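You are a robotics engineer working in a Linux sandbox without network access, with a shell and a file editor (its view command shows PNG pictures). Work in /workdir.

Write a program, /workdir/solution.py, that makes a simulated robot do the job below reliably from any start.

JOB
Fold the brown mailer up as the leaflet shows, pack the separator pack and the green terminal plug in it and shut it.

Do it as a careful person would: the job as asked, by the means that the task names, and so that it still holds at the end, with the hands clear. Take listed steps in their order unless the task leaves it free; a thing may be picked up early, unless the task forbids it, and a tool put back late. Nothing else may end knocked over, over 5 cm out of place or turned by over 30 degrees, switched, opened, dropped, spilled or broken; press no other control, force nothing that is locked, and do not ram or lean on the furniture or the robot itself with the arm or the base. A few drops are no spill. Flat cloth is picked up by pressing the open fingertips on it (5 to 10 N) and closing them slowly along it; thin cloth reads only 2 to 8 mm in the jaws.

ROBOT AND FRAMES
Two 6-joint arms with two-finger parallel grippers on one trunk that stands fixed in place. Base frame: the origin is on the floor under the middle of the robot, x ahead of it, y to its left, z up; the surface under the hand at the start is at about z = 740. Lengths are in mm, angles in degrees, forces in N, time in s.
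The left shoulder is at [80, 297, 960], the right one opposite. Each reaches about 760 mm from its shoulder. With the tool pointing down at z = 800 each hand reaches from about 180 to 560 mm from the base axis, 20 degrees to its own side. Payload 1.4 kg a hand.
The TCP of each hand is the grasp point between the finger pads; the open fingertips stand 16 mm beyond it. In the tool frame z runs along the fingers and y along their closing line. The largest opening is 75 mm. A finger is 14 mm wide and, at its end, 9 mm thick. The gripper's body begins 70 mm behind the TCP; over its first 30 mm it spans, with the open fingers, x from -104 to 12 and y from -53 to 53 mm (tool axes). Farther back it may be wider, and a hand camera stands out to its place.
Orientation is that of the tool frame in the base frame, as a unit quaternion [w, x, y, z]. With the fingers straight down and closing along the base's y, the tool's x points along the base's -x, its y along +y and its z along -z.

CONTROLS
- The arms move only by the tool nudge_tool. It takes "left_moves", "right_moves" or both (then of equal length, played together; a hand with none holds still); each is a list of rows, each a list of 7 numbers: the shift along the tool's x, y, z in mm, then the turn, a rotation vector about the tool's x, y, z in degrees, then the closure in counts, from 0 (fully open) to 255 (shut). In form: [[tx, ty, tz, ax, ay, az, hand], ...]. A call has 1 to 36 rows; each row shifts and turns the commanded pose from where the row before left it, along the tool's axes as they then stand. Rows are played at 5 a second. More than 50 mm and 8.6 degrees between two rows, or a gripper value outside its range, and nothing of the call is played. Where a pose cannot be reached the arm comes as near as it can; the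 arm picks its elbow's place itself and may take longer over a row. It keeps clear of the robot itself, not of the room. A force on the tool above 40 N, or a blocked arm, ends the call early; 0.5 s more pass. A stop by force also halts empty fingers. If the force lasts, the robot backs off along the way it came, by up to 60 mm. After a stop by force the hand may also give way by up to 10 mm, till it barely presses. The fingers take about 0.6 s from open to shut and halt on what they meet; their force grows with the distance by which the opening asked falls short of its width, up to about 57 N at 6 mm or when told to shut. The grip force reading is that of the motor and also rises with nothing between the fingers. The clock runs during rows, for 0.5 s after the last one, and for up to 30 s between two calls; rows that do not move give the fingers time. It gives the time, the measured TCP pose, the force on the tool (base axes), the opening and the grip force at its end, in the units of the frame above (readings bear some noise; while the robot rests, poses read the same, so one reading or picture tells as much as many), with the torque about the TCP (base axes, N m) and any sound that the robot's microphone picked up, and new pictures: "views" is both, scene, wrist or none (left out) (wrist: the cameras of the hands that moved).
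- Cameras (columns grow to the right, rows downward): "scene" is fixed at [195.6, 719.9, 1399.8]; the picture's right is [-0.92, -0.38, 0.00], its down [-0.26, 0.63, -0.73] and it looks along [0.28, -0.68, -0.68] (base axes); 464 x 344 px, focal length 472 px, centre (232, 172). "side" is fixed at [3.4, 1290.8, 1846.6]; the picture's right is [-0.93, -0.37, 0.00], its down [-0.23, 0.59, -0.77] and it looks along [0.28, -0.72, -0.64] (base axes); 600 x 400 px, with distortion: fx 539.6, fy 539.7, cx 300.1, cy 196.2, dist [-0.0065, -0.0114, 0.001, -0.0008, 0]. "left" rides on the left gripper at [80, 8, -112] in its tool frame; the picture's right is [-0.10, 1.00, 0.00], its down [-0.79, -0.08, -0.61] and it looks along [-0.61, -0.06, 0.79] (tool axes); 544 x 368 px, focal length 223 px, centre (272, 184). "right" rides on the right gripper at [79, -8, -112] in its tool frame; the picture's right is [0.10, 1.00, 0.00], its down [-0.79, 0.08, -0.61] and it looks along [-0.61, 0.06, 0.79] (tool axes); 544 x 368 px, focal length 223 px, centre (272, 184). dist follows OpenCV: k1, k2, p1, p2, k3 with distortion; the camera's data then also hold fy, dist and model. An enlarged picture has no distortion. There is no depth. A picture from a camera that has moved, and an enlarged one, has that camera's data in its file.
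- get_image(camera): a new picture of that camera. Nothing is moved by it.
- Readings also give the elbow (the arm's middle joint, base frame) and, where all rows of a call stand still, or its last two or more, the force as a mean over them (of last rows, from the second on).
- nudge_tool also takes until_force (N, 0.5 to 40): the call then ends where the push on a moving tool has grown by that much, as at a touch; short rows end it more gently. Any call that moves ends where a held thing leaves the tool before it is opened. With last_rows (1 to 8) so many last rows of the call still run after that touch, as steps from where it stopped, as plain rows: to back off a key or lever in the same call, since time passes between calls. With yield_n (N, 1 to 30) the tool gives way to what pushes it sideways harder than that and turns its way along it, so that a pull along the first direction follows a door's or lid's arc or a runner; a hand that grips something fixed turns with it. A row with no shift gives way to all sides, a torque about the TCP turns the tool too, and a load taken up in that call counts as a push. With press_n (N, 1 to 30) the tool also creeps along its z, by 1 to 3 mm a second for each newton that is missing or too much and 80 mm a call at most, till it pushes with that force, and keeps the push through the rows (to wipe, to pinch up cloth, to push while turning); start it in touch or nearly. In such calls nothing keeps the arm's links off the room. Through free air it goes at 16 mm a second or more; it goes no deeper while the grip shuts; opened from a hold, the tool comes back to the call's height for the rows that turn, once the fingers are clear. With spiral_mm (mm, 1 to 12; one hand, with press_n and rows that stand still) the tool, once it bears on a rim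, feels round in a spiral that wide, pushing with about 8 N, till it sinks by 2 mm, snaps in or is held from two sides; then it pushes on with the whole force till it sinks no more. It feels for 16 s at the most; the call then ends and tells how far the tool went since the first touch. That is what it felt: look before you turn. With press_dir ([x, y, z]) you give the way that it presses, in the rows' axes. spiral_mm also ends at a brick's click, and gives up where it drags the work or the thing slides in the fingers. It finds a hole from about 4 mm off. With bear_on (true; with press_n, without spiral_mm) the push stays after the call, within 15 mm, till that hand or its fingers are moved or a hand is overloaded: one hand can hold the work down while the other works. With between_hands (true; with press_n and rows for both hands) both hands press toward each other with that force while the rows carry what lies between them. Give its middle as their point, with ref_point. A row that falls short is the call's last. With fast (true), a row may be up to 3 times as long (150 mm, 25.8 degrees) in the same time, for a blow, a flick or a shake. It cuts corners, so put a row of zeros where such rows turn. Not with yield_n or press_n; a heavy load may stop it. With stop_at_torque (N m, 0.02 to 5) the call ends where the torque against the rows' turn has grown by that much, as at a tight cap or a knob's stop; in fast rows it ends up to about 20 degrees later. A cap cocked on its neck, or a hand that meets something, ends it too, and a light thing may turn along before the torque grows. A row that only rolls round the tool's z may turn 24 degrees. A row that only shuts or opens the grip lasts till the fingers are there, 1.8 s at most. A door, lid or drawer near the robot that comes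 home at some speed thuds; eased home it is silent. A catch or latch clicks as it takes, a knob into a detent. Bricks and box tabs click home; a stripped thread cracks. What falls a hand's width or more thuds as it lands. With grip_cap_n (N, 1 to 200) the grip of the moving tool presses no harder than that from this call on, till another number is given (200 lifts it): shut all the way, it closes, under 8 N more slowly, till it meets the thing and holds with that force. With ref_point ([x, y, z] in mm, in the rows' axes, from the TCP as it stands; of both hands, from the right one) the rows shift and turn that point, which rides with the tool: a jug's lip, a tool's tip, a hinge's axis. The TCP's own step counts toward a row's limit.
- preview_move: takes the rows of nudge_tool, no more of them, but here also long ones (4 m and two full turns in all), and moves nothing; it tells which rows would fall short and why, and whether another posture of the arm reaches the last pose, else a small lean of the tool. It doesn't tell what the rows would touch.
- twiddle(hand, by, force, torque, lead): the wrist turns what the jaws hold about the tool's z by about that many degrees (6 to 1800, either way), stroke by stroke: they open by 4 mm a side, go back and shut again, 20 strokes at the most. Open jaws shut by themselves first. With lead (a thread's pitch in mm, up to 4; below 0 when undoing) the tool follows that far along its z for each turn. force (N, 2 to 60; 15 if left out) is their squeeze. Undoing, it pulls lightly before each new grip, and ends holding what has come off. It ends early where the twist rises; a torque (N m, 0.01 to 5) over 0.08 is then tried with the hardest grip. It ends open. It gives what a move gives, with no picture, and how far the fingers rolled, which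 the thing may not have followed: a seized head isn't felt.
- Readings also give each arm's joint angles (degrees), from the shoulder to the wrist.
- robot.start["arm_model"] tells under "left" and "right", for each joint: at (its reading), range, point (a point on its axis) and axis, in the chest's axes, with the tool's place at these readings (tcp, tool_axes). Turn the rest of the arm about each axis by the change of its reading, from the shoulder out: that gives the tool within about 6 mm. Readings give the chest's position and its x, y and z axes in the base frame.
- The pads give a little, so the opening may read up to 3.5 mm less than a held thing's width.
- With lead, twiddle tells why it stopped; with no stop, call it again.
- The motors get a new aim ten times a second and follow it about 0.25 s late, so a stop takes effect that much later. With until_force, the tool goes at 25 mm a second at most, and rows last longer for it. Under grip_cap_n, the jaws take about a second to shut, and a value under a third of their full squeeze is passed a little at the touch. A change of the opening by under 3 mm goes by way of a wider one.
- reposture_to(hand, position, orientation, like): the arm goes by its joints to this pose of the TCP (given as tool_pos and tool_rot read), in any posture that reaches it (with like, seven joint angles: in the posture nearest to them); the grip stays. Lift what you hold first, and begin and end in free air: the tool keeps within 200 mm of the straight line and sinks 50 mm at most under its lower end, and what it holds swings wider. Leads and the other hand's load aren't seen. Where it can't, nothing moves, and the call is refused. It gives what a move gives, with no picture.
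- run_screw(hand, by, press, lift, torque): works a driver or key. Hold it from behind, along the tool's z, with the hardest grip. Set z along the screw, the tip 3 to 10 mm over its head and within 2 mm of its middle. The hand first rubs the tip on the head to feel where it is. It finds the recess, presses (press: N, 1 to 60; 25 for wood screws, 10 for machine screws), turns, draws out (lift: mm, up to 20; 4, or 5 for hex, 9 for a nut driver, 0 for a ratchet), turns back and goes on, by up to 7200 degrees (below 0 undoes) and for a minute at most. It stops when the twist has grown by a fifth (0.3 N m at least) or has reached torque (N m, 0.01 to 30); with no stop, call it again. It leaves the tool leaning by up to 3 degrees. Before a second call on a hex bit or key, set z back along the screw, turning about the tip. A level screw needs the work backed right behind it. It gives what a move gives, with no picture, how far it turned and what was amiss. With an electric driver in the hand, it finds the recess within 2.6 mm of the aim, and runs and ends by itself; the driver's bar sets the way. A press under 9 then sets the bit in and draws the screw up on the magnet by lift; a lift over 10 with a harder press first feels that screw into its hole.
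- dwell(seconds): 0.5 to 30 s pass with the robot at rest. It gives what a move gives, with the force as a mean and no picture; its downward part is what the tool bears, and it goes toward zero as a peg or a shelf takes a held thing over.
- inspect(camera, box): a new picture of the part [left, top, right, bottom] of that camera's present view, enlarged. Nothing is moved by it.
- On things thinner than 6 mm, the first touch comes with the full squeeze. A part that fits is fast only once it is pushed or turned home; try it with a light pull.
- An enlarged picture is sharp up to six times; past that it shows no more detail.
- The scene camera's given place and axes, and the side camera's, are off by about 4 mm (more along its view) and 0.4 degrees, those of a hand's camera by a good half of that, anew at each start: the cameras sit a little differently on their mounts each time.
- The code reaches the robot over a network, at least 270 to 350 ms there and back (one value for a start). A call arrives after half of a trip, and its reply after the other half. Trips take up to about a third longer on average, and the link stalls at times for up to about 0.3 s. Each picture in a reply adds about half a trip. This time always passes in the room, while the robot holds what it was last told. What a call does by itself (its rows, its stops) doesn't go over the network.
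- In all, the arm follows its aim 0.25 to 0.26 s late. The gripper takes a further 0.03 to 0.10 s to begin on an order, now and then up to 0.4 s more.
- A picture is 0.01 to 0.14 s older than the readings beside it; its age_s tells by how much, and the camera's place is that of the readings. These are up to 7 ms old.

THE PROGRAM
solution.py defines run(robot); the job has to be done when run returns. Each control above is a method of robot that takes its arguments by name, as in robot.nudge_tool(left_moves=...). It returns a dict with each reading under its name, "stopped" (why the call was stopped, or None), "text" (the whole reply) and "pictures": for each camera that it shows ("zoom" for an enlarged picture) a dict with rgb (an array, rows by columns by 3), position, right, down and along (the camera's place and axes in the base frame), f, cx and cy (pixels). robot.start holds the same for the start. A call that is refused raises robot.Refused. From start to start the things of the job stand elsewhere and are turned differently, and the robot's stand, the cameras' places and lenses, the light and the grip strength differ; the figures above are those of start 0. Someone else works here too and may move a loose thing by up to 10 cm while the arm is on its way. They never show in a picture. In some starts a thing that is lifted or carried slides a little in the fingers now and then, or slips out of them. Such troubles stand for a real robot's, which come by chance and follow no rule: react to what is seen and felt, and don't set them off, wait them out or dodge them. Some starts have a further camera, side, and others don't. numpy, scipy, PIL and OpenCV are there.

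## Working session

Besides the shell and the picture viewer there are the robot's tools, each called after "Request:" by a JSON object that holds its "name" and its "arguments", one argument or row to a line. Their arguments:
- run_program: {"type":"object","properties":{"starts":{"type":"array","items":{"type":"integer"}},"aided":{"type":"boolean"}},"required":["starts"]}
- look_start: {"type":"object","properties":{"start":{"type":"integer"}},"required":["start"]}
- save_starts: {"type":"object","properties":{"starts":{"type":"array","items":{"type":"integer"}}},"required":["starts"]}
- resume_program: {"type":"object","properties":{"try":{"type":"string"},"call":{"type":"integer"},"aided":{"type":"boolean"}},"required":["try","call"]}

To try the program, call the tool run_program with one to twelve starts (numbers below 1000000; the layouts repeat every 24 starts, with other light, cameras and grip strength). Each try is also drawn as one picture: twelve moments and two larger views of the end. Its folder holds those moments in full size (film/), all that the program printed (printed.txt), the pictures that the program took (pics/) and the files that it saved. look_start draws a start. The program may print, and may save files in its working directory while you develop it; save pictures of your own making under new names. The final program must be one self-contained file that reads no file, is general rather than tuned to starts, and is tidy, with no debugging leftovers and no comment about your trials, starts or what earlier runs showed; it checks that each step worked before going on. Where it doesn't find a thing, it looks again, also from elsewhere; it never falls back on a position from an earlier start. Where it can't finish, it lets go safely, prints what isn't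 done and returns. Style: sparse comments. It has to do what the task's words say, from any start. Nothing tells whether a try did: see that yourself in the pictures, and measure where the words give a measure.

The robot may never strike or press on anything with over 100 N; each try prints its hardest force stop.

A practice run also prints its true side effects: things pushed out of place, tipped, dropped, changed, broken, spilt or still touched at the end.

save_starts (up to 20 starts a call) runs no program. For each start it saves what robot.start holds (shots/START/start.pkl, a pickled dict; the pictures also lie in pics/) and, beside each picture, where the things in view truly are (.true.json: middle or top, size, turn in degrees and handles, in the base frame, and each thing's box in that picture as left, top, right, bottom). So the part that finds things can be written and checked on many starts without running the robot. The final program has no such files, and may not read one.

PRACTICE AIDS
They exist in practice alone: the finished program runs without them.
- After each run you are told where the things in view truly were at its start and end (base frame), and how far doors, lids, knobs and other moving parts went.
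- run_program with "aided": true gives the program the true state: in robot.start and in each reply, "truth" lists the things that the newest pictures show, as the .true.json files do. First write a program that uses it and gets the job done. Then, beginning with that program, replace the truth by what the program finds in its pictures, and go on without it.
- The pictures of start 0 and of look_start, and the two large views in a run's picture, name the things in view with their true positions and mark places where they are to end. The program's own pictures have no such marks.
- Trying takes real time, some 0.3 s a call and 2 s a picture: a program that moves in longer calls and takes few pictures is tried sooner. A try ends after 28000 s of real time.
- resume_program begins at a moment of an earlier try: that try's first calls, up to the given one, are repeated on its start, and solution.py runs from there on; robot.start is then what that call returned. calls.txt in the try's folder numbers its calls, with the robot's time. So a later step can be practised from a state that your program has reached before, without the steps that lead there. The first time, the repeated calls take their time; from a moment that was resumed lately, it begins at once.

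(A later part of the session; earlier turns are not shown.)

```bash
cd /workdir && ls && wc -l src/*.py && cat tools/lg.sh && ls runs | tail -20
```

```text
__pycache__
cal22.pkl
cal22_left.pkl
cal22_right.pkl
dev.py
drv.py
exp_roll.py
final.py
hand.py
lib.py
pics
runs
shots
solution.py
src
src_074
start0
steps.py
tools
view
  360 src/a_base.py
   46 src/b_box.py
  267 src/c_vision.py
   76 src/c_wpush.py
   63 src/c_xitems.py
   74 src/d_skills.py
  673 src/e_job.py
 1559 total
# lg.sh run from to : log between marks
sed -n "/MARK $2 /,/MARK $3 /p" /workdir/runs/$1/log.txt | grep -v ITEM | sed 's/, 74[12]\]/]/; s/np.float64//g; s/  */ /g; s/\[ /[/g; s/ \]/]/g' | cut -c1-${4:-190}
074_start16
074_start2
074_start5
075_start13
076_start13
077_start13
078_start13
079_start13
080_start24
080_start25
080_start26
080_start31
080_start33
080_start35
080_start37
080_start38
080_start40
080_start43
080_start45
080_start47
```

```bash
cd /workdir && cat src/a_base.py
```

```text
"""Folds a roll-end mailer, packs two things in it and shuts it."""
import re
from collections import namedtuple
from contextlib import suppress
from itertools import product

import cv2
import numpy as np
from scipy.ndimage import map_coordinates
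from scipy.spatial.transform import Rotation

TABLE = 740.0
HANDS = ("left", "right")
SIDE = {"left": -1, "right": 1}
OTHER = {"left": "right", "right": "left"}
OPEN, SHUT = 0, 255
UP = np.array([0.0, 0.0, 1.0])
DOWN = np.diag([-1.0, 1.0, -1.0])


class Trouble(Exception):
    pass


class Stopped(Trouble):
    pass


def sin(a):
    return np.sin(np.radians(a))


def cos(a):
    return np.cos(np.radians(a))


def wrap(a):
    return (a + 180) % 360 - 180


def azimuth(d):
    return np.degrees(np.arctan2(d[1], d[0]))


def rot(vector):
    return cv2.Rodrigues(np.radians(np.array(vector, float)))[0]


def unrot(R):
    return np.degrees(cv2.Rodrigues(np.array(R, float))[0][:, 0])


def rx(a):
    return rot([a, 0, 0])


def ry(a):
    return rot([0, a, 0])


def rz(a):
    return rot([0, 0, a])


def gap(width):
    return float(np.clip(255 * (1 - width / 75), 0, 255))


class Frame:
    """An origin and axes in the base frame; mirrored axes turn a right hand's moves into a left hand's."""

    def __init__(self, origin, R):
        self.origin, self.R = np.array(origin, float), R

    def __call__(self, x, y, z):
        return self.origin + self.R @ [x, y, z]

    def local(self, p):
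        return (p - self.origin) @ self.R

    def sub(self, x, y, turn=0, z=0):
        return Frame(self(x, y, z), self.R @ rz(turn))

    def side(self, hand):
        return Frame(self.origin, self.R @ np.diag([SIDE[hand], 1.0, 1.0]))

    def tool(self, camera, lean=0, toward=None, first=np.eye(3)):
        """Fingers down, the camera at an azimuth, the hand leaning toward an azimuth (the camera's if none)."""
        toward = camera if toward is None else toward
        R = self.R @ first @ rz(toward) @ ry(lean) @ rz(camera - toward + 180) @ DOWN
        return R * [1, np.sign(np.linalg.det(R)), 1]


WORLD = Frame([0, 0, TABLE], np.eye(3))

# ---------------------------------------------------------------- arms

JOINT_SIGN = {"left": np.array([-1.0, 1, 1, 1, 1, 1]), "right": np.array([1.0, 1, 1, 1, -1, -1])}
JOINT_ZERO = np.array([0.0, 0, 90, 90, 90, 0])
JOINT_LOW = np.array([-148.0, -88, 2, -88, 2, -118])
JOINT_HIGH = np.array([173.0, 118, 175, 88, 178, 118])
JOINT_AXIS = np.array([[0.0, 0, 1], [0, 1, 0], [0, 1, 0], [0, 1, 0], [1, 0, 0], [0, 0, 1]])
JOINT_POINT = np.array([[0.0, 0, 0], [20, 0, 960], [20, 0, 1224], [265, 0, 1284], [265, 0, 1210], [265, 0, 1210]])
JOINT_STIFFNESS = np.array([80.0, 80, 80, 10, 10, 10])
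JOINT_FRICTION = np.array([0.32, 1.1, 0.55, 0.6, 0.7, 0.47])
JOINT_MIDDLE = np.array([20.0, 30, 100, 35, 90, 0])
TIP_AT_ZERO = np.array([221.0, 0, 1027.7])
FOOT = {"left": np.array([60.0, 300, 0]), "right": np.array([60.0, -300, 0])}
TIP = np.array([0.0, 0, 16])


def forward(hand, q):
    """The fingertips' pose, and each joint's point and axis."""
    R, t, points, axes = np.eye(3), FOOT[hand], [], []
    for axis, point, sign, a in zip(JOINT_AXIS, JOINT_POINT, JOINT_SIGN[hand], q - JOINT_ZERO):
        points.append(R @ point + t)
        axes.append(R @ axis * sign)
        Q = rot(axis * a * sign)
        t = t + R @ (point - Q @ point)
        R = R @ Q
    return R @ TIP_AT_ZERO + t, R @ DOWN, np.array(points), np.array(axes)


def inverse(hand, p, R):
    """The joint angles for a pose of the fingertips, and their least margin in degrees."""
    G = R @ DOWN
    wrist = p - FOOT[hand] + G @ (JOINT_POINT[4] - TIP_AT_ZERO)
    a1 = azimuth(wrist)
    M = rz(-a1) @ G
    pitch, a5, a6 = np.degrees([np.arctan2(M[0, 2], M[2, 2]), -np.arcsin(np.clip(M[1, 2], -1, 1)),
                                np.arctan2(M[1, 0], M[1, 1])])
    r = np.hypot(*wrist[:2]) + 74 * sin(pitch) - 20
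    z = wrist[2] + 74 * cos(pitch) - 960
    upper, fore = 264, np.hypot(245, 60)
    c = (r * r + z * z - upper ** 2 - fore ** 2) / (2 * upper * fore)
    bend = np.degrees(np.arccos(np.clip(c, -1, 1)))
    a2 = azimuth([z, r]) - azimuth([upper + fore * cos(bend), fore * sin(bend)])
    a3 = bend - azimuth([60, 245])
    q = np.array([a1, a2, a3, pitch - a2 - a3, a5, a6]) * JOINT_SIGN[hand] + JOINT_ZERO
    return q, min((q - JOINT_LOW).min(), (JOINT_HIGH - q).min(), bend - 12 - 100 * max(c - 1, 0))


def torques(points, axes, at, force):
    return np.einsum("ij,ij->i", axes, np.cross(at - points, force)) / 1000


def weight_torques(hand, q):
    p, R, points, axes = forward(hand, q)
    links = [((points[1] + points[2]) / 2, 1.3, 2), ((points[2] + points[3]) / 2, 1.0, 3),
             ((points[3] + points[4]) / 2, 0.45, 4), (points[4] + R @ [0, 0, 20], 0.4, 5),
             (p + R @ [-35, 0, -111], 0.7, 6)]
    return sum(torques(points, axes, c, -9.81 * m * UP) * (np.arange(6) < n) for c, m, n in links)


def error_terms(hand, q):
    """What a joint's reading is off by is a sum of these: an offset, a flex and a gain."""
    return np.array([np.ones(6), weight_torques(hand, q), np.radians(q - JOINT_MIDDLE)])


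Aim = namedtuple("Aim", "p R grip force at", defaults=(None, None, None, (0, 0, 0), (0, 0, 0)))


class Arm:
    """Turns true fingertip poses into commands that allow for the joints' errors, friction and softness."""

    def __init__(self, name, reading):
        self.name, self.drift = name, np.zeros(6)
        self.errors, self.camera_error = np.zeros((3, 6)), np.zeros(6)
        self.read(reading)
        self.aim = Aim(grip=gap(self.width))
        self.resync()

    def read(self, reading):
        w, x, y, z = reading[self.name + "_tool_rot"]
        R = Rotation.from_quat([x, y, z, w]).as_matrix()
        self.measured = np.array(reading[self.name + "_tool_pos"]) + R @ TIP, R
        self.q = inverse(self.name, *self.measured)[0]
        self.width = reading[self.name + "_grip_width"]
        self.force = np.array(reading[self.name + "_force"])

    def resync(self):
        self.command, self.q_aim = self.measured, self.q
        self.aim = Aim(*self.pose(), self.aim.grip)

    def error(self, q):
        return (self.errors * error_terms(self.name, q)).sum(0)

    def pose(self):
        return forward(self.name, self.q + self.error(self.q))[:2]

    def recalibrate(self, errors, camera_error):
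        self.errors, self.camera_error = errors, camera_error
        p, R = forward(self.name, self.q_aim + self.error(self.q_aim))[:2]
        self.aim = self.aim._replace(p=p, R=R)

    def solve(self, aim):
        true, margin = inverse(self.name, aim.p, aim.R)
        q = true - self.error(true - self.error(true))
        return true, q, min(margin, (q - JOINT_LOW).min() - 2, (JOINT_HIGH - q).min() - 2)

    def steps(self, aims, step, turn, swing):
        last, out = self.aim, []
        for aim in aims:
            aim = Aim(*(old if new is None else new for old, new in zip(last, aim)))
            w, push = unrot(last.R.T @ aim.R), np.subtract(aim.force, last.force)
            n = max(np.linalg.norm(aim.p - last.p) / step, np.linalg.norm(w) / turn, np.linalg.norm(push) / 4, 1)
            if swing:
                start, end = (inverse(self.name, a.p, a.R)[0] for a in (last, aim))
                n = max(n, np.abs(end - start).max() / turn)
            n = int(np.ceil(n - 1e-6))
            for t in np.arange(1, n + 1) / n:
                p, R = last.p + (aim.p - last.p) * t, last.R @ rot(w * t)
                if swing and t < 1:
                    p, R = forward(self.name, start + (end - start) * t)[:2]
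                out.append(Aim(p, R, aim.grip, last.force + push * t, aim.at))
            last = aim
        return out

    def commands(self, steps):
        q_last, drift, out = self.q_aim, self.drift, []
        for aim in steps:
            true, q, margin = self.solve(aim)
            if margin < 0:
                raise Trouble(f"the {self.name} hand cannot reach {aim.p.round()}")
            drift, q_last = np.clip(drift + (q - q_last) / 0.25, -1, 1), q
            free = max(0, 1 - np.linalg.norm(aim.force) / 6)
            give = np.degrees(torques(*forward(self.name, true)[2:], aim.p + aim.at, aim.force) / JOINT_STIFFNESS)
            out.append(np.clip(q + free * drift * JOINT_FRICTION + give, JOINT_LOW + 1.5, JOINT_HIGH - 1.5))
        return out, q_last, drift

    def rows(self, joints, grips):
        (p, R), out = self.command, []
        for q, grip in zip(joints, grips):
            P, Q = forward(self.name, q)[:2]
            shift = R.T @ (P - Q @ TIP - p + R @ TIP)
            out.append([*map(float, shift), *map(float, unrot(R.T @ Q)), int(round(grip))])
            p, R = P, Q
        return out, (p, R)


class Arms:
    def __init__(self, robot):
        self.robot, self.reply, self.heard, self.adrift = robot, robot.start, "", set()
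        self.arm = {h: Arm(h, robot.start) for h in HANDS}

    def __getitem__(self, hand):
        return self.arm[hand]

    def take(self, reply):
        self.reply = reply
        self.heard += " ".join(line for line in reply["text"].lower().splitlines() if "sound" in line or "heard" in line)
        for arm in self.arm.values():
            arm.read(reply)

    def play(self, joints, grips, check=True, slippery=False, **options):
        """Plays joint commands, halving any step that is too long for one row."""
        for _ in range(4):
            rows = {h: self[h].rows(joints[h], grips[h])[0] for h in joints}
            sizes = np.array([[np.linalg.norm(np.divide(r[:6], [48, 48, 48, 8.2, 8.2, 8.2])) for r in v] for v in rows.values()])
            for i in np.flatnonzero(sizes.max(0) > 1)[::-1]:
                for h in joints:
                    before = joints[h][i - 1] if i else inverse(h, *self[h].command)[0]
                    joints[h].insert(i, (before + joints[h][i]) / 2)
                    grips[h].insert(i, grips[h][i])
            if sizes.max() <= 1:
                break
        for i in range(0, sizes.shape[1], 36):
            parts = {h: self[h].rows(joints[h][i:i + 36], grips[h][i:i + 36]) for h in joints}
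            moves = {h + "_moves": part[0] for h, part in parts.items()}
            text = self.robot.preview_move(**moves)["text"] if check else ""
            if "fall short" in text and max(map(float, re.findall(r"short by ([\d.]+) mm", text)), default=np.inf) > 12:
                if i:
                    self.hold_still(joints)
                raise Trouble(text)
            self.take(self.robot.nudge_tool(**moves, **options))
            for h, part in parts.items():
                self[h].command = part[1]
                self[h].aim = self[h].aim._replace(grip=part[0][-1][6])
                if f"{h} hand would fall short" in text:
                    self[h].command = self[h].measured
                    self.adrift.add(h)
            if slippery and "left the tool" in (self.reply["stopped"] or ""):
                done = i + int(re.search(r"row (\d+)", self.reply["stopped"])[1]) - 1
                rest = {h: (joints[h][done:], grips[h][done:]) if h in joints else
                        ([inverse(h, *arm.command)[0]] * (sizes.shape[1] - done), [arm.aim.grip] * (sizes.shape[1] - done))
                        for h, arm in self.arm.items()}
                for arm in self.arm.values():
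                    arm.command = arm.measured
                self.adrift = set(HANDS)
                return self.play(*({h: rest[h][k] for h in HANDS} for k in (0, 1)), False, True)
            if self.reply["stopped"]:
                for arm in self.arm.values():
                    arm.resync()
                self.adrift = set(HANDS)
                raise Stopped(self.reply["stopped"])

    def reaches(self, hand, aim, margin=3):
        """Whether the joints and the robot's own body allow a pose."""
        arm = self[hand]
        if arm.solve(aim)[2] < margin:
            return False
        rows = arm.rows(arm.commands([aim])[0], [arm.aim.grip])[0]
        return "fall short" not in self.robot.preview_move(**{hand + "_moves": rows})["text"]

    def anchor(self, hand):
        """Rows are relative and a stop leaves their origin in doubt; this sets it anew, in free air."""
        p, R = self[hand].command
        self.take(self.robot.reposture_to(hand=hand, position=(p - R @ TIP).tolist(), like=list(self.reply[hand + "_joint angles"]),
                                          orientation=np.roll(Rotation.from_matrix(R).as_quat(), 1).tolist()))
        self.adrift.discard(hand)

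    def hold_still(self, hands):
        for h in hands:
            command = self[h].command
            self[h].resync()
            self[h].command = command

    def move(self, paths, step=25, turn=6, wait=0, swing=False, **options):
        steps = {h: self[h].steps(aims, step, turn, swing) for h, aims in paths.items()}
        count = max(map(len, steps.values())) + wait
        steps = {h: s + s[-1:] * (count - len(s)) for h, s in steps.items()}
        plans = {h: self[h].commands(s) for h, s in steps.items()}
        self.play({h: plan[0] for h, plan in plans.items()}, {h: [a.grip for a in s] for h, s in steps.items()}, **options)
        for h, plan in plans.items():
            self[h].aim, self[h].q_aim, self[h].drift = steps[h][-1], *plan[1:]
            if swing and h in self.adrift:
                self.anchor(h)

    def go(self, hand, *aims, **options):
        self.move({hand: aims}, **options)

    def settle(self, *hands, tolerance=1.5, tries=3):
        """Nudges joints that friction has left short of their aim."""
        for _ in range(tries):
            joints = {}
            for arm in map(self.arm.get, hands):
                if np.linalg.norm(arm.pose()[0] - arm.aim.p) > tolerance:
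                    lead, short = inverse(arm.name, *arm.command)[0] - arm.q, arm.q_aim - arm.q
                    off, way = np.abs(short) > 0.17, np.sign(short)
                    extra = np.clip(way * lead - np.abs(short) + 0.2, JOINT_FRICTION, 2 * JOINT_FRICTION)
                    joints[arm.name] = [np.where(off, arm.q_aim + way * extra, arm.q + lead / 2)]
                    arm.drift = np.where(off, way, arm.drift)
            if not joints:
                break
            self.play(joints, {h: [self[h].aim.grip] for h in joints}, check=False)

    def insist(self, hand, most=9, tolerance=1.5):
        """Pushes harder, up to a force, where a load holds the hand off its aim."""
        arm = self[hand]
        for _ in range(3):
            short = arm.aim.p - arm.pose()[0]
            if np.linalg.norm(short) < tolerance:
                break
            points, axes = forward(hand, arm.q)[2:]
            J = np.cross(axes, arm.aim.p - points)
            force = arm.aim.force + np.linalg.solve(J.T / JOINT_STIFFNESS @ J / 1000, short)
            self.go(hand, Aim(force=force * min(1, most / np.linalg.norm(force))), wait=1, check=False)

    def dwell(self, seconds):
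        self.take(self.robot.dwell(seconds=seconds))
```

```bash
cd /workdir && cat src/e_job.py
```

```text
# ---------------------------------------------------------------- the job

SURVEY = ((190, 0, 130, 270, 10, None), (140, 60, 80, 270, 30, None), (140, -10, 70, 270, 25, 0), (125, 20, 70, 240, 0, None),
          (130, 0, 70, 305, 0, None), (155, 30, 140, 0, 0, None), (130, -60, 80, 0, 25, None), (155, 60, 90, 22, 10, 0),
          (200, 110, 120, 315, 30, None))
VANTAGES = ((240, 20, 200, 270, 5), (330, 110, 200, 270, 10), (280, 70, 190, 350, 5), (300, 70, 190, 195, 5), (165, 20, 200, 300, 20))
FLAT_SPOT = WORLD.sub(312, 0, -90)
TURN_SPOT = WORLD.sub(314, -5, -118)
PASS_SPOT = WORLD.sub(347, -15, -135)
CREASE_SPOT = WORLD.sub(388, -25, -135)
BEND_SPOT = WORLD.sub(355, 35, -45)
PACK_SPOT = WORLD.sub(395, 0, -90)
TUCK_SPOT = WORLD.sub(475, -80, -38)
WORK_SPOT = WORLD.sub(425, 0, -90)
EAR_SPOT = (21, 22)
LOCKING_GRIPS = ((10, -4), (10, -4), (13, -7), (7, -3), (10, -6), (13, -8), (7, -5), (10, -2))
NONE = np.zeros(3)


class Job:
    def __init__(self, robot):
        self.robot, self.arms = robot, Arms(robot)
        self.box, self.angles, self.places = None, {}, {}

    def views(self, *hands):
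        return [View(self.robot.get_image(camera=h)["pictures"][h], self.arms[h]) for h in hands]

    def look(self, *hands, scan={}, free=()):
        """Updates the mailer's pose; hinges in scan are sought over a range of angles, free ones near their last."""
        views = self.views(*hands)
        box, angles, *_ = track(views, self.box, self.angles, unsure=list(scan), reaches=(14, 8, 5))
        for name, (low, high) in scan.items():
            angles[name] = max(between(low, high, 2.5), key=lambda a: evidence(views, Shape(box, {**angles, name: a}), name))
        self.box, self.angles, count, share = track(views, box, angles, [*scan, *free])
        return count, share

    def survey(self):
        """Finds the blank and the items, and learns the arms' errors from many views of the blank."""
        pictures = self.robot.start["pictures"]
        views = [View(pictures["scene"])] + [View(pictures[h], self.arms[h]) for h in HANDS]
        for _ in range(3):
            stand = WORLD.sub(350, np.clip(find_blank(views)[0].origin[1], -60, 80), -90)
            views = []
            for x, y, z, *attitude in SURVEY:
                self.arms.move({h: [Aim(stand.side(h)(x, y, z), stand.side(h).tool(*attitude), OPEN)] for h in HANDS},
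                               step=35, turn=7, swing=True, wait=2)
                views += self.views(*HANDS)
            self.box, seen = calibrate(self.arms, views, find_blank(views)[0])
            self.note("survey", seen)
            if min(seen.values()) >= 7:
                break
        if min(seen.values()) < 4:
            raise Trouble("the blank was not seen clearly")
        self.places = {item: find_item(views, item, most=4) for item in ITEMS}

    def locate(self, item):
        """Where an item lies; if that is not known, it is sought from one place after another."""
        for x, y, z, *attitude in 2 * VANTAGES:
            if self.places[item]:
                return self.places[item]
            self.arms.move({h: [Aim(FLAT_SPOT.side(h)(x, y, z), FLAT_SPOT.side(h).tool(*attitude), OPEN, NONE)] for h in HANDS},
                           step=35, swing=True, wait=2)
            views = self.views(*HANDS) + [View(self.robot.get_image(camera="scene")["pictures"]["scene"])]
            self.places[item] = find_item(views, item, most=5)
        raise Trouble(f"the {item.name} is nowhere to be seen")

    def pick(self, item):
        """Grips an item, looking again on the way down; gives the hand, and whether its grip suits packing."""
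        arms = self.arms
        for _ in range(8):
            hand = "left" if self.locate(item).origin[1] > 0 else "right"
            R, square = plan_grasp(arms[hand], item, self.places[item])
            self.aside(OTHER[hand], out=300)
            for height, most in ((100, 35), (36, 12)):
                before = self.places[item]
                arms.go(hand, Aim(before(0, 0, height), R, OPEN, NONE), step=35, swing=height > 50, wait=2, grip_cap_n=200)
                place = self.places[item] = find_item(self.views(hand), item, most=4)
                self.note(item.name, place and (before.local(place.origin), azimuth(place.R[:, 0] @ before.R)))
                turn = place and wrap(2 * azimuth(place.R[:, 0] @ before.R)) / 2
                if not place or np.linalg.norm(place.origin - before.origin) > most or abs(turn) > 8:
                    break
                R = rz(turn) @ R
            else:
                with suppress(Stopped):
                    arms.go(hand, Aim(place(0, 0, 28), R), wait=1)
                    arms.settle(hand)
                    arms.go(hand, Aim(place(0, 0, GRASP_HEIGHT)), step=8, wait=1)
                    arms.settle(hand, tries=2)
                    arms.go(hand, Aim(grip=SHUT), wait=9, grip_cap_n=30)
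                    self.note("gripped", arms[hand].width, place.local(arms[hand].pose()[0]))
                    if arms[hand].width > 14:
                        return hand, square
                arms.go(hand, Aim(grip=OPEN), wait=2, grip_cap_n=200)
            if height < 50:
                self.rise(hand)
        raise Trouble(f"the {item.name} could not be picked up")

    def put_down(self, hand, p):
        arms = self.arms
        arms.go(hand, Aim(p + 18 * UP), wait=1)
        arms.settle(hand, tries=2)
        arms.go(hand, Aim(p), step=6, wait=2)
        arms.go(hand, Aim(grip=gap(arms[hand].width + 12)), wait=2, grip_cap_n=200)
        arms.go(hand, Aim(p + 15 * UP), Aim(p + 85 * UP))

    def set_aside(self, item, hand):
        """Carries a held item, just over the table, to where it is out of the way and easy to grip."""
        arm, side = self.arms[hand], -SIDE[hand]
        at, heading = planar(self.box)
        spot = WORLD.sub(390, side * np.clip((side * (at + heading * BLANK_HULL).imag).max() + 90, 390, 480))
        self.arms.go(hand, Aim(arm.aim.p + 16 * UP), Aim(spot(0, 0, GRASP_HEIGHT + 18), rz(180 - azimuth(arm.aim.R[:, 0])) @ arm.aim.R))
        self.put_down(hand, spot(0, 0, GRASP_HEIGHT))
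        self.arms.go(hand, Aim(grip=OPEN), wait=2)
        self.places[item] = find_item(self.views(hand), item, most=4)

    def put_in(self, item, hand):
        arms, side = self.arms, self.box.side(hand)
        arms.go(hand, Aim(arms[hand].aim.p + 16 * UP), Aim(side(220, -25, 30), self.box.tool(270, PACKING_LEAN)), wait=2)
        self.look(hand, free=["back wall", "lid"])
        arms.go(hand, Aim(self.box.side(hand)(170, -25, 92)), Aim(self.box(item.spot, -15, 92)), Aim(self.box(item.spot, 0, 85)), wait=1)
        arms.settle(hand, tries=2)
        self.put_down(hand, self.box(item.spot, 0, GRASP_HEIGHT + CARD))
        arms.go(hand, Aim(self.box(item.spot, -45, 200), self.box.tool(270, 15), OPEN), wait=2)
        self.look(hand, free=["back wall", "lid"])
        self.places[item] = find_item(self.views(hand), item, CARD, 4)
        arms.go(hand, Aim(side(200, -45, 200)))

    def shift(self, item, packing=False):
        """Takes an item into the mailer or aside; one that slips on the way is looked for anew."""
        hand, square = self.pick(item)
        try:
            (self.put_in if packing and square else self.set_aside)(item, hand)
        except Stopped:
            self.release(hand)
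            self.places[item] = find_item(self.views(hand), item, most=4)

    def is_clear(self, item):
        place = self.locate(item).origin
        at, heading = planar(self.box)
        near = np.abs(at + heading * BLANK_HULL - complex(*place[:2])).min()
        return abs(place[1]) > 340 and near > 70 and abs(self.box.local(place)[0]) > 200

    def is_packed(self, item):
        place = self.locate(item)
        x, y, _ = self.box.local(place.origin + corners(item.length, item.width) @ place.R.T).T
        self.note(item.name, x.min().round(), x.max().round(), y.min().round(), y.max().round())
        return np.abs(x).max() < HALF_WIDTH and np.abs(y).max() < HALF_DEPTH + 10

    def clear_table(self):
        for item in ITEMS:
            for _ in range(4):
                if self.is_clear(item):
                    break
                self.shift(item)
                if abs(self.locate(item).origin[1]) > 360:
                    break

    def pack(self):
        for item in ITEMS:
            for _ in range(6):
                self.shift(item, packing=True)
                if self.is_packed(item):
                    break
            else:
                raise Trouble(f"the {item.name} is not in the mailer")

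    def release(self, hand):
        """Opens a hand a little and draws it back the way its fingers point."""
        arm = self.arms[hand]
        p, R = arm.pose()
        self.arms.go(hand, Aim(p, R, gap(arm.width + 14), NONE), wait=3, grip_cap_n=200, slippery=True)
        self.arms.go(hand, Aim(p - 50 * R[:, 2] + 40 * UP), wait=2)

    def aside(self, *hands, out=200):
        sides = {h: FLAT_SPOT.side(h) for h in hands}
        self.arms.move({h: [Aim(s(out, 10, 125), s.tool(310, 20), force=NONE)] for h, s in sides.items()}, step=35, swing=True)

    def find_flat(self, *hands):
        views = self.views(*hands)
        box, _, count, share = track(views, self.box, self.angles, reaches=(30, 20, 12, 6, 4, 3), spread=40)
        if count < 60 or share < 0.7:
            self.aside(*HANDS)
            views = self.views(*HANDS)
            box, _, count, share = track(views, find_blank(views)[0], self.angles, reaches=(14, 8, 5, 3))
        self.box = box
        return count, share

    def shove(self, hand, shove):
        """One stroke of a fingertip against the blank's edge; none if the blank has moved meanwhile."""
        arms, start, path = self.arms, shove.place + 11 * shove.out, shove.shifts + shove.turns * shove.place
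        first, last = (np.linalg.norm((self.box(p.real, p.imag, 0) - FOOT[hand])[:2]) for p in (start, path[-1]))

        def at(place, z, force=NONE):
            p = self.box(place.real, place.imag, z)
            return Aim(p, reaching(hand, p, -15 if last > first + 5 else 0), SHUT, force)

        def tip():
            return complex(*self.box.local(arms[hand].pose()[0])[:2])
        arms.go(hand, at(start, 70), step=35, swing=True, wait=2)
        before = self.box
        self.find_flat(hand)
        if np.linalg.norm(self.box.origin - before.origin) > 20 or arms[hand].aim.p[2] > TABLE + 80:
            return
        arms.go(hand, at(start, 8), wait=1)
        arms.settle(hand, tries=1)
        arms.go(hand, *[at(p, -1, -1.5 * UP) for p in (start, *path)], step=10, wait=2)
        lag = path[-1] - tip()
        if 3 < abs(lag) < 30:
            arms.go(hand, at(path[-1] + 0.9 * lag, 0, -UP), step=8, wait=2)
        self.note(hand[0], np.round(shove.place), np.round(path[-1]), round(last - first), self.box.local(arms[hand].pose()[0]), arms[hand].force @ self.box.R)
        back = tip() + 4 * shove.out * shove.turns[-1]
        arms.go(hand, at(back, 8), at(back, 110), wait=2)
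        self.box = self.box.sub(shove.shifts[-1].real, shove.shifts[-1].imag, np.degrees(np.angle(shove.turns[-1])))

    def slide(self):
        """Pushes the blank to where both hands can work on it."""
        used, failed = None, []
        for _ in range(24):
            off = FLAT_SPOT.local(self.box.origin)
            if abs(off[0]) < 14 and -12 < off[1] < 6 and abs(azimuth(self.box.R[:, 0] @ FLAT_SPOT.R)) < 4:
                return self.aside(*HANDS)
            shove, hand = plan_shove(self.box, FLAT_SPOT, [planar(p)[0] for p in self.places.values() if p], failed)
            if hand != used:
                self.aside(OTHER[hand], out=320)
            try:
                self.shove(hand, shove)
                used, failed = hand, []
            except Trouble as trouble:
                self.note(trouble)
                failed.append(shove.place)
                self.rise(hand)
                self.aside(hand)
            self.find_flat(hand)
        raise Trouble("the blank could not be slid into place")

    def pry(self, hand, name, along, lean, enough):
        """Pinches a flat flap's edge and rocks the hand until the crease keeps the edge off the table."""
        arms = self.arms
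        for attempt in range(14):
            def over(*args, **options):
                return astride(*hinge_of(self.box, hand, name, along + (0, 5, -5)[attempt % 3]), 270, lean, *args, **options)
            arms.go(hand, over(z=40), swing=not attempt, wait=2, grip_cap_n=200)
            self.look(hand, scan={name: (0, 40)})
            if self.angles[name] > enough:
                return
            rocked, share = -1.5, (0.5, 0.4, 0.6)[attempt % 3]
            try:
                arms.go(hand, over(z=15), over(z=9), over(z=5), step=15, wait=1)
                arms.settle(hand, tries=1)
                arms.go(hand, over(press=20, share=share), wait=1)
                arms.go(hand, over(70, grip=SHUT, press=20, share=share), wait=4, grip_cap_n=13)
                width = arms[hand].width
                if width > hinge_of(self.box, hand, name)[1]:
                    rocked = 30
                    arms.go(hand, *[over(width - 0.07 * a, a, grip=SHUT, press=18) for a in between(0, rocked, 6)])
                self.note(width)
            except Stopped as e:
                self.note(e)
                rocked = min(rocked, 15)
            arms.go(hand, *[over(75, rocked, press=6)] * 2, over(75, rocked, z=25), grip_cap_n=200)
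        raise Trouble(f"the {name} could not be lifted")

    def hold(self, hand, out, along, attitude, width=60, press=15, flat=False):
        """Pins the card with the fingertips; a flat blank is checked first and, if it has moved, slid back."""
        for _ in range(4):
            before, side = self.box, self.box.side(hand)
            self.arms.go(hand, Aim(side(out, along, 90), side.tool(*attitude), gap(width)), swing=True, wait=2 * flat)
            if flat:
                self.find_flat(hand)
            if np.linalg.norm(self.box.origin - before.origin) < 15 and abs(azimuth(self.box.R[:, 0] @ before.R)) < 6:
                break
            self.slide()
        side = self.box.side(hand)
        self.arms.go(hand, *[Aim(side(out, along, z)) for z in (18, 11, 6)], Aim(side(out, along, 3), force=-press * UP), wait=1)

    def rise(self, hand, height=70):
        self.arms.go(hand, Aim(self.arms[hand].aim.p + 5 * UP, force=NONE), Aim(self.arms[hand].aim.p + height * UP))

    def crease(self, hand, name, along, angle):
        """Bends a pried side flap with one fingertip."""
        arms = self.arms
        for _ in range(3):
            hinge, length = hinge_of(self.box, hand, name, along)
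            arms.go(hand, Aim(hinge(length + 14, 0, 80), hinge.tool(270, 30, 0), SHUT), *[Aim(hinge(length + 14, 0, z)) for z in (16, 5)], wait=1)
            arms.go(hand, *sweep(hinge, length, 10, 10), step=8, wait=1)
            arms.go(hand, *sweep(hinge, length, 10, angle), wait=4)
< truncated lines 288-372 >
...aise Trouble(f"the {name} did not stay turned in")

    def raise_back(self):
        arms, spot = self.arms, (22, 24)
        self.hold("right", 122, 0, (255, 40, 345), 0, 6)
        arms.go("left", Aim(force=NONE), Aim(grip=gap(24)), wait=1)
        arms.go("left", on_front_wall(self.box, 90, 90))
        self.look("left", scan={"back wall": (15, 55)}, free=["front wall"])
        self.grip_back_ear("left", 48, spot)
        self.rise("right")
        self.aside("right", out=260)
        start, wall = self.box, self.angles["back wall"]
        arms.go("left", *[on_back_ear(blend(start, WORK_SPOT, t), "left", wall + (86 - wall) * t, 48, spot) for t in np.linspace(0, 1, 12)], wait=1)
        arms.go("left", on_back_ear(WORK_SPOT, "left", 88, 48, spot, ear=88)._replace(force=-12 * UP), wait=1)
        self.box = WORK_SPOT
        self.angles.update({"back wall": 88, "left back ear": 88})
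        self.watch("right")
        self.look("right", free=["back wall", "lid", "right back ear", "front wall", "right front ear"])

    def roll_side(self, hand):
        """Lifts the side with one finger, rolls the inner wall down between both, and presses the tabs home with the palm."""
        arms, side = self.arms, self.box.side(hand)

        def finger(x, z, width, tilt, lean=45, back=0):
            return Aim(side(x, lean - 17 + back, z) + side.R @ ry(tilt)[:, 0] * width / 2, side.tool(270, lean, first=ry(tilt)), gap(width), NONE)

        def pushing(outer, inner, width, tilt, depth):
            x, _, z = round_hinge(58.2, outer + inner, 6, depth)
            return finger(HALF_WIDTH + 65 * cos(outer) + x, max(65 * sin(outer) + z, 7), width, tilt)
        arms.heard = ""
        arms.go(hand, finger(225, 80, 0, 35), swing=True)
        arms.go(hand, finger(225, 18, 0, 35), finger(225, 7, 0, 35), wait=1)
        arms.go(hand, *[pushing(*a) for a in ((0, 22, 0, 35, 20), (0, 40, 0, 35, 20), (10, 40, 0, 35, 20), (22, 40, 0, 35, 20), (35, 40, 0, 30, 20),
                                               (50, 40, 0, 25, 20), (65, 42, 10, 25, 20), (80, 45, 35, 25, 20), (90, 50, 54, 25, 18))], step=10)
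        self.note("up")
        arms.go(hand, pushing(90, 65, 54, 25, 16), pushing(90, 90, 52, 22, 14), finger(44, 48, 44, 14, 50), finger(47, 37, 41, 6, 55),
                finger(48, 33, 40, 3, 57), step=10, wait=1, slippery=True)
        self.note("over")
        arms.settle(hand, tries=2)
        arms.go(hand, finger(59.5, 30, 30, 0, 57), finger(72.5, 27, 18, -3, 57), finger(80, 24, 10, -4, 57, 4), step=8, wait=3, slippery=True)
        self.note("narrow")
        for (width, tilt), force in product(LOCKING_GRIPS, (8, 15, 20, 24, 0)):
            if "click" in arms.heard:
                break
            low = finger(78 - tilt / 2, 11 if force else 19, width, tilt, 57, 5)
            arms.go(hand, low._replace(force=-force * UP, at=low.R @ [0, 0, -88]), step=4, wait=3, slippery=True)
            self.note("pressed", width, force)
        if "click" not in arms.heard:
            raise Trouble(f"the tabs of the {hand} wall did not click home")
        arms.go(hand, finger(80, 20, 13, -4, 57, 4), finger(72, 32, 24, -2, 55), step=8, wait=2, slippery=True)
        self.angles.update({f"{hand} {name}": 90 for name in ("outer wall", "wall top", "inner wall", "front ear", "back ear")})

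    def straddle(self, hand, z, width, lean=45):
        side = self.box.side(hand)
        return Aim(side(83.3, lean - 25, z), side.tool(270, lean), gap(width), NONE, NONE)

    def clamp_side(self, hand):
        self.arms.go(hand, self.straddle(hand, 30, 24), wait=1)
        self.arms.go(hand, Aim(grip=SHUT), wait=3)
        self.arms.go(hand, Aim(force=-13 * UP), wait=1)

    def leave_back_ear(self):
        self.arms.go("left", Aim(force=NONE), Aim(grip=gap(24)), wait=1)
        self.arms.go("left", on_back_ear(self.box, "left", 88, 40, (22, 24), 85))
        self.watch("left")
        self.look("left", free=["back wall", "lid", "left back ear", "front wall"])

    def carry(self, hand, goal):
        """Slides the mailer to a spot with the hand that holds it."""
        start, (p, R) = self.box, self.arms[hand].pose()
        aim = self.arms[hand].aim
        spot = np.r_[start.local(p)[:2], aim.p[2] - TABLE]
        frames = [blend(start, goal, t) for t in np.linspace(0, 1, 8)[1:]]
        self.arms.go(hand, *[Aim(f(*spot), f.R @ start.R.T @ aim.R, force=-2 * UP) for f in frames], wait=1)
        self.arms.settle(hand)
        self.box = goal

    def leave_side(self, hand):
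        self.arms.go(hand, Aim(force=NONE), Aim(grip=gap(24)), wait=1, slippery=True)
        self.arms.go(hand, self.straddle(hand, 95, 24))

    def clamp_lid(self, hand):
        """Pinches the lid from above, across the tuck's crease."""
        arms = self.arms
        arms.go(hand, on_lid(self.box, hand, self.angles, spot=(108, 236))._replace(grip=gap(50)), swing=True, wait=2)
        self.look(*HANDS, free=["back wall", "lid", "tuck flap"])
        arms.go(hand, *[on_lid(self.box, hand, self.angles, spot=spot) for spot in ((100, 236), (60, 226), (40, 203))], step=15, wait=1)
        arms.settle(hand)
        arms.go(hand, Aim(grip=SHUT), wait=3)
        arms.go(hand, Aim(force=-5 * UP), wait=1)
        self.note("clamped")

    def leave_lid(self, hand):
        self.arms.go(hand, Aim(grip=gap(40), force=NONE), wait=2)
        self.arms.go(hand, *[on_lid(self.box, hand, self.angles, spot=spot) for spot in ((60, 228), (108, 238))])

    def fold_wing(self, hand):
        arms, side, name = self.arms, self.box.side(hand), hand + " lid wing"

        def behind(a, up=0, off=6):
            t = min(a / 100, 1)
            wing = unfold(side, {**self.angles, "right lid wing": a})["right lid wing"]
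            return Aim(wing(77.8 + 39, 178 + up, -off), side.tool(270, 22 + 20 * t, 345 - 60 * t), SHUT)
        for attempt in range(3):
            start = max(self.angles.get(name, 0) - 15, 0)
            arms.go(hand, behind(start, 50, 20), swing=True)
            arms.go(hand, behind(start, off=20), wait=1)
            arms.go(hand, *map(behind, between(start, 174 + 5 * attempt)), wait=1)
            arms.insist(hand, 6)
            arms.dwell(5 + 10 * attempt)
            self.note("over")
            arms.go(hand, *map(behind, between(165, 70)), behind(60, off=20), wait=1)
            self.watch_lid(hand)
            self.look(hand, scan={name: (0, 120)}, free=["lid"])
            if self.angles[name] > 87:
                return
        raise Trouble(f"the {name} did not stay folded")

    def watch_lid(self, hand):
        side = self.box.side(hand)
        self.arms.go(hand, Aim(side(170, -50, 190), side.tool(300, 45), OPEN, NONE), step=35, swing=True, wait=2)

    def watch_front(self):
        self.arms.go("right", Aim(self.box(90, -185, 165), self.box.tool(295, 45), OPEN, NONE), step=35, swing=True, wait=2)

    def bend_tuck(self):
        """Turns the mailer by its lid, then creases the tuck and draws the lid half down by it."""
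        arms = self.arms
        self.carry("left", TUCK_SPOT)
        arms.go("left", Aim(grip=gap(24)), wait=2)
        self.watch_front()
        self.look("right", free=["back wall", "lid", "tuck flap"])

        def on(lid, tuck, press=0, out=0):
            return on_lid(self.box, "left", posed(self.angles, lid, tuck), out, "tuck flap", (30, 242))._replace(force=-press * UP)
        lid = self.lid_tilt()
        arms.go("left", on(lid, 0), wait=1)
        arms.settle("left")
        arms.go("left", Aim(grip=SHUT), wait=3)
        most = next((a for a in range(102, 70, -3) if arms.reaches("left", on(lid, a + 1, 7))), 70)
        arms.go("left", *[on(lid, a, 6) for a in between(0, most, 6)], wait=1)
        arms.dwell(15)
        self.note("turned", most)
        most = next((a for a in range(56, 35, -3) if arms.reaches("left", on(a + 1, 40, 2))), 35)
        arms.go("left", *[on(lid, a, 3) for a in between(80, 55, 6)], *[on(a, 55 - 15 * a / most, max(4 - a / 10, 1)) for a in between(lid, most, 5)], wait=1)
        arms.dwell(15)
        self.note("lowered", most)
        arms.go("left", on(most - 12, 47), on(25, 53), Aim(), Aim(grip=gap(44)), step=12, wait=2)
        arms.go("left", on(25, 53, out=75))
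        self.angles = posed(self.angles, 25, 53)
        self.note("free")

    def lid_tilt(self):
        return self.angles["lid"] + self.angles["back wall"] - 90

    def tuck_tip(self):
        return self.box.local(unfold(self.box, self.angles)["tuck flap"](0, 272, 0))

    def look_at_lid(self):
        self.arms.go("left", Aim(self.box(-130, 0, 225), self.box.tool(180, 40), OPEN, NONE), swing=True, wait=2)
        self.watch_front()
        self.look(*HANDS, scan={"lid": (0, 100), "tuck flap": (30, 100)}, free=["back wall"])

    def steer(self, lid, tuck):
        """Moves the fingertip on the tuck by as much as the seen angles are off the wanted ones."""
        arms, wanted = self.arms, posed(self.angles, lid, tuck)
        shift = on_tuck(self.box, wanted).p - on_tuck(self.box, self.angles).p
        arms.go("right", Aim(arms["right"].pose()[0] + shift, force=None), step=5, wait=1)
        for hand in HANDS:
            arms.insist(hand)
        self.angles = wanted
        self.look("right", scan={name: (wanted[name] - 15, wanted[name] + 15) for name in ("lid", "tuck flap")})
        self.note(lid, tuck, self.tuck_tip(), arms["left"].aim.force @ self.box.R, arms["right"].aim.force @ self.box.R)

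    def tuck_in(self, pressing):
        """One fingertip backs the mailer; the other bends the tuck and steers it in behind the front wall."""
        arms = self.arms
        arms.go("left", Aim(self.box(-70, 100, 150), self.box.tool(180, 42, 150), SHUT), Aim(self.box(4, 82, 50)), wait=1)
        arms.go("left", Aim(self.box(4, 58, 48)), step=6, wait=1)
        arms.settle("left")
        self.look(*HANDS, free=["back wall", "lid", "tuck flap"])
        arms.go("right", on_tuck(self.box, self.angles, 35), on_tuck(self.box, self.angles, 5), wait=1)
        arms.settle("right")
        arms.go("right", on_tuck(self.box, self.angles), wait=1)
        lid = max(self.lid_tilt() + 2, 44)
        self.steer(lid, self.angles["tuck flap"] + 10)
        self.steer(lid, 88)
        for _ in range(4):
            self.steer(lid + 2, 110)
            if self.tuck_tip()[1] > -47:
                self.steer(62, 109)
                self.steer(72, 101)
                if pressing:
                    return self.press_home()
                break
        arms.move({"right": [on_tuck(self.box, self.angles, 12), Aim(self.box(0, -80, 120), force=NONE)], "left": [Aim(force=NONE)]}, step=6, wait=2)
        arms.go("left", Aim(self.box(-10, 85, 60)), Aim(self.box(-90, 90, 170)))

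    def press_home(self):
        """While one fingertip holds the tuck through the notch, the other comes round and presses the lid down."""
        arms = self.arms
        arms.move({"right": [Aim(arms["right"].pose()[0], force=self.box.R @ [0, 2, -6])], "left": [Aim(force=NONE)]}, wait=2)
        self.note("held")
        arms.go("left", Aim(self.box(0, 78, 54)), Aim(self.box(-12, 72, 125), self.box.tool(180, 42, 135)), Aim(self.box(-25, 15, 112)), wait=1)
        self.look("right", scan={"lid": (45, 95)})
        self.note("round")
        if self.lid_tilt() > 66:
            arms.go("left", Aim(self.box(-25, 15, 80)), Aim(self.box(-25, 15, 63), force=-6 * UP), step=6, wait=2)
            self.note("pressed")
        arms.go("right", Aim(force=NONE), Aim(self.box(0, -75, 70)), Aim(self.box(0, -100, 110)), step=8, wait=2)
        self.note("right off")
        arms.go("left", Aim(force=NONE), Aim(self.box(-25, 15, 80)), Aim(self.box(-90, 30, 190)))

    def shut(self):
        arms = self.arms
        arms.go("left", Aim(self.box(-140, -50, 215)))
        for attempt in range(9):
            self.look_at_lid()
            if self.lid_tilt() > 88:
                return
            if self.lid_tilt() < 66:
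                self.tuck_in(pressing=attempt % 3 < 2)
                continue
            arms.go("right", Aim(self.box(0, -33, 130), self.box.tool(270, 35), SHUT), Aim(self.box(0, -33, 100)))
            arms.go("right", Aim(self.box(0, -33, 62 - attempt)), step=6, wait=1)
            arms.insist("right", 7)
            self.rise("right")
        raise Trouble("the lid would not stay shut")

    def lay_out(self):
        self.aside(*HANDS)
        self.find_flat(*HANDS)
        self.slide()

    def lift_flaps(self):
        for hand in HANDS:
            self.hold(OTHER[hand], 125, 0, (0, 30), flat=True)
            self.pry(hand, hand + " inner wall", 5, -15, 17)
            self.pry(hand, hand + " back ear", 80, 22, 13)
            self.rise(OTHER[hand])
            self.aside(*HANDS)

    def crease_back_ears(self):
        for hand in HANDS[::-1]:
            self.hold(OTHER[hand], 48, 5, (0, 20))
            self.crease(hand, hand + " back ear", 84, 178)
            self.rise(OTHER[hand])
            self.aside(*HANDS)

    def raise_walls(self):
        self.tip_back()
        self.raise_front()
        self.turn_front_ear("right", (255, 50, 345))
        self.raise_back()

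    def lock_sides(self):
        self.roll_side("right")
        self.clamp_side("right")
        self.leave_back_ear()
        self.turn_front_ear("left", (270, 22, 275))
        self.roll_side("left")
        self.leave_side("left")
        self.watch_lid("left")
        self.look("left", free=["back wall", "lid"])
        self.carry("right", PACK_SPOT)
        self.leave_side("right")
        self.watch_lid("right")
        self.look(*HANDS, free=["back wall", "lid"])

    def fold_wings(self):
        for hand in HANDS:
            self.watch_lid(hand)
        self.clamp_lid("right")
        self.fold_wing("left")
        self.leave_lid("right")
        self.watch_lid("right")
        self.clamp_lid("left")
        self.fold_wing("right")

    def note(self, *a):
        pass


STAGES = ((Job.survey, "find the mailer"), (Job.clear_table, "make room"), (Job.lay_out, "lay the blank out"),
          (Job.lift_flaps, "lift the flaps' edges"), (Job.crease_back_ears, "crease the back ears"),
          (Job.raise_walls, "raise the front and back walls"), (Job.lock_sides, "roll and lock the sides"),
          (Job.pack, "pack the separator pack and the plug"), (Job.fold_wings, "fold the wings"),
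          (Job.bend_tuck, "fold the tuck"), (Job.shut, "shut the lid"))


def run(robot):
    job = Job(robot)
    for i, (stage, _) in enumerate(STAGES):
        try:
            stage(job)
        except (Trouble, robot.Refused) as trouble:
            for hand in HANDS:
                with suppress(Trouble, robot.Refused):
                    job.release(hand)
            print(f"Stopped because {trouble}. Not done:", "; ".join(name for _, name in STAGES[i:]))
            return
    print("The mailer is folded, packed and shut.")
```

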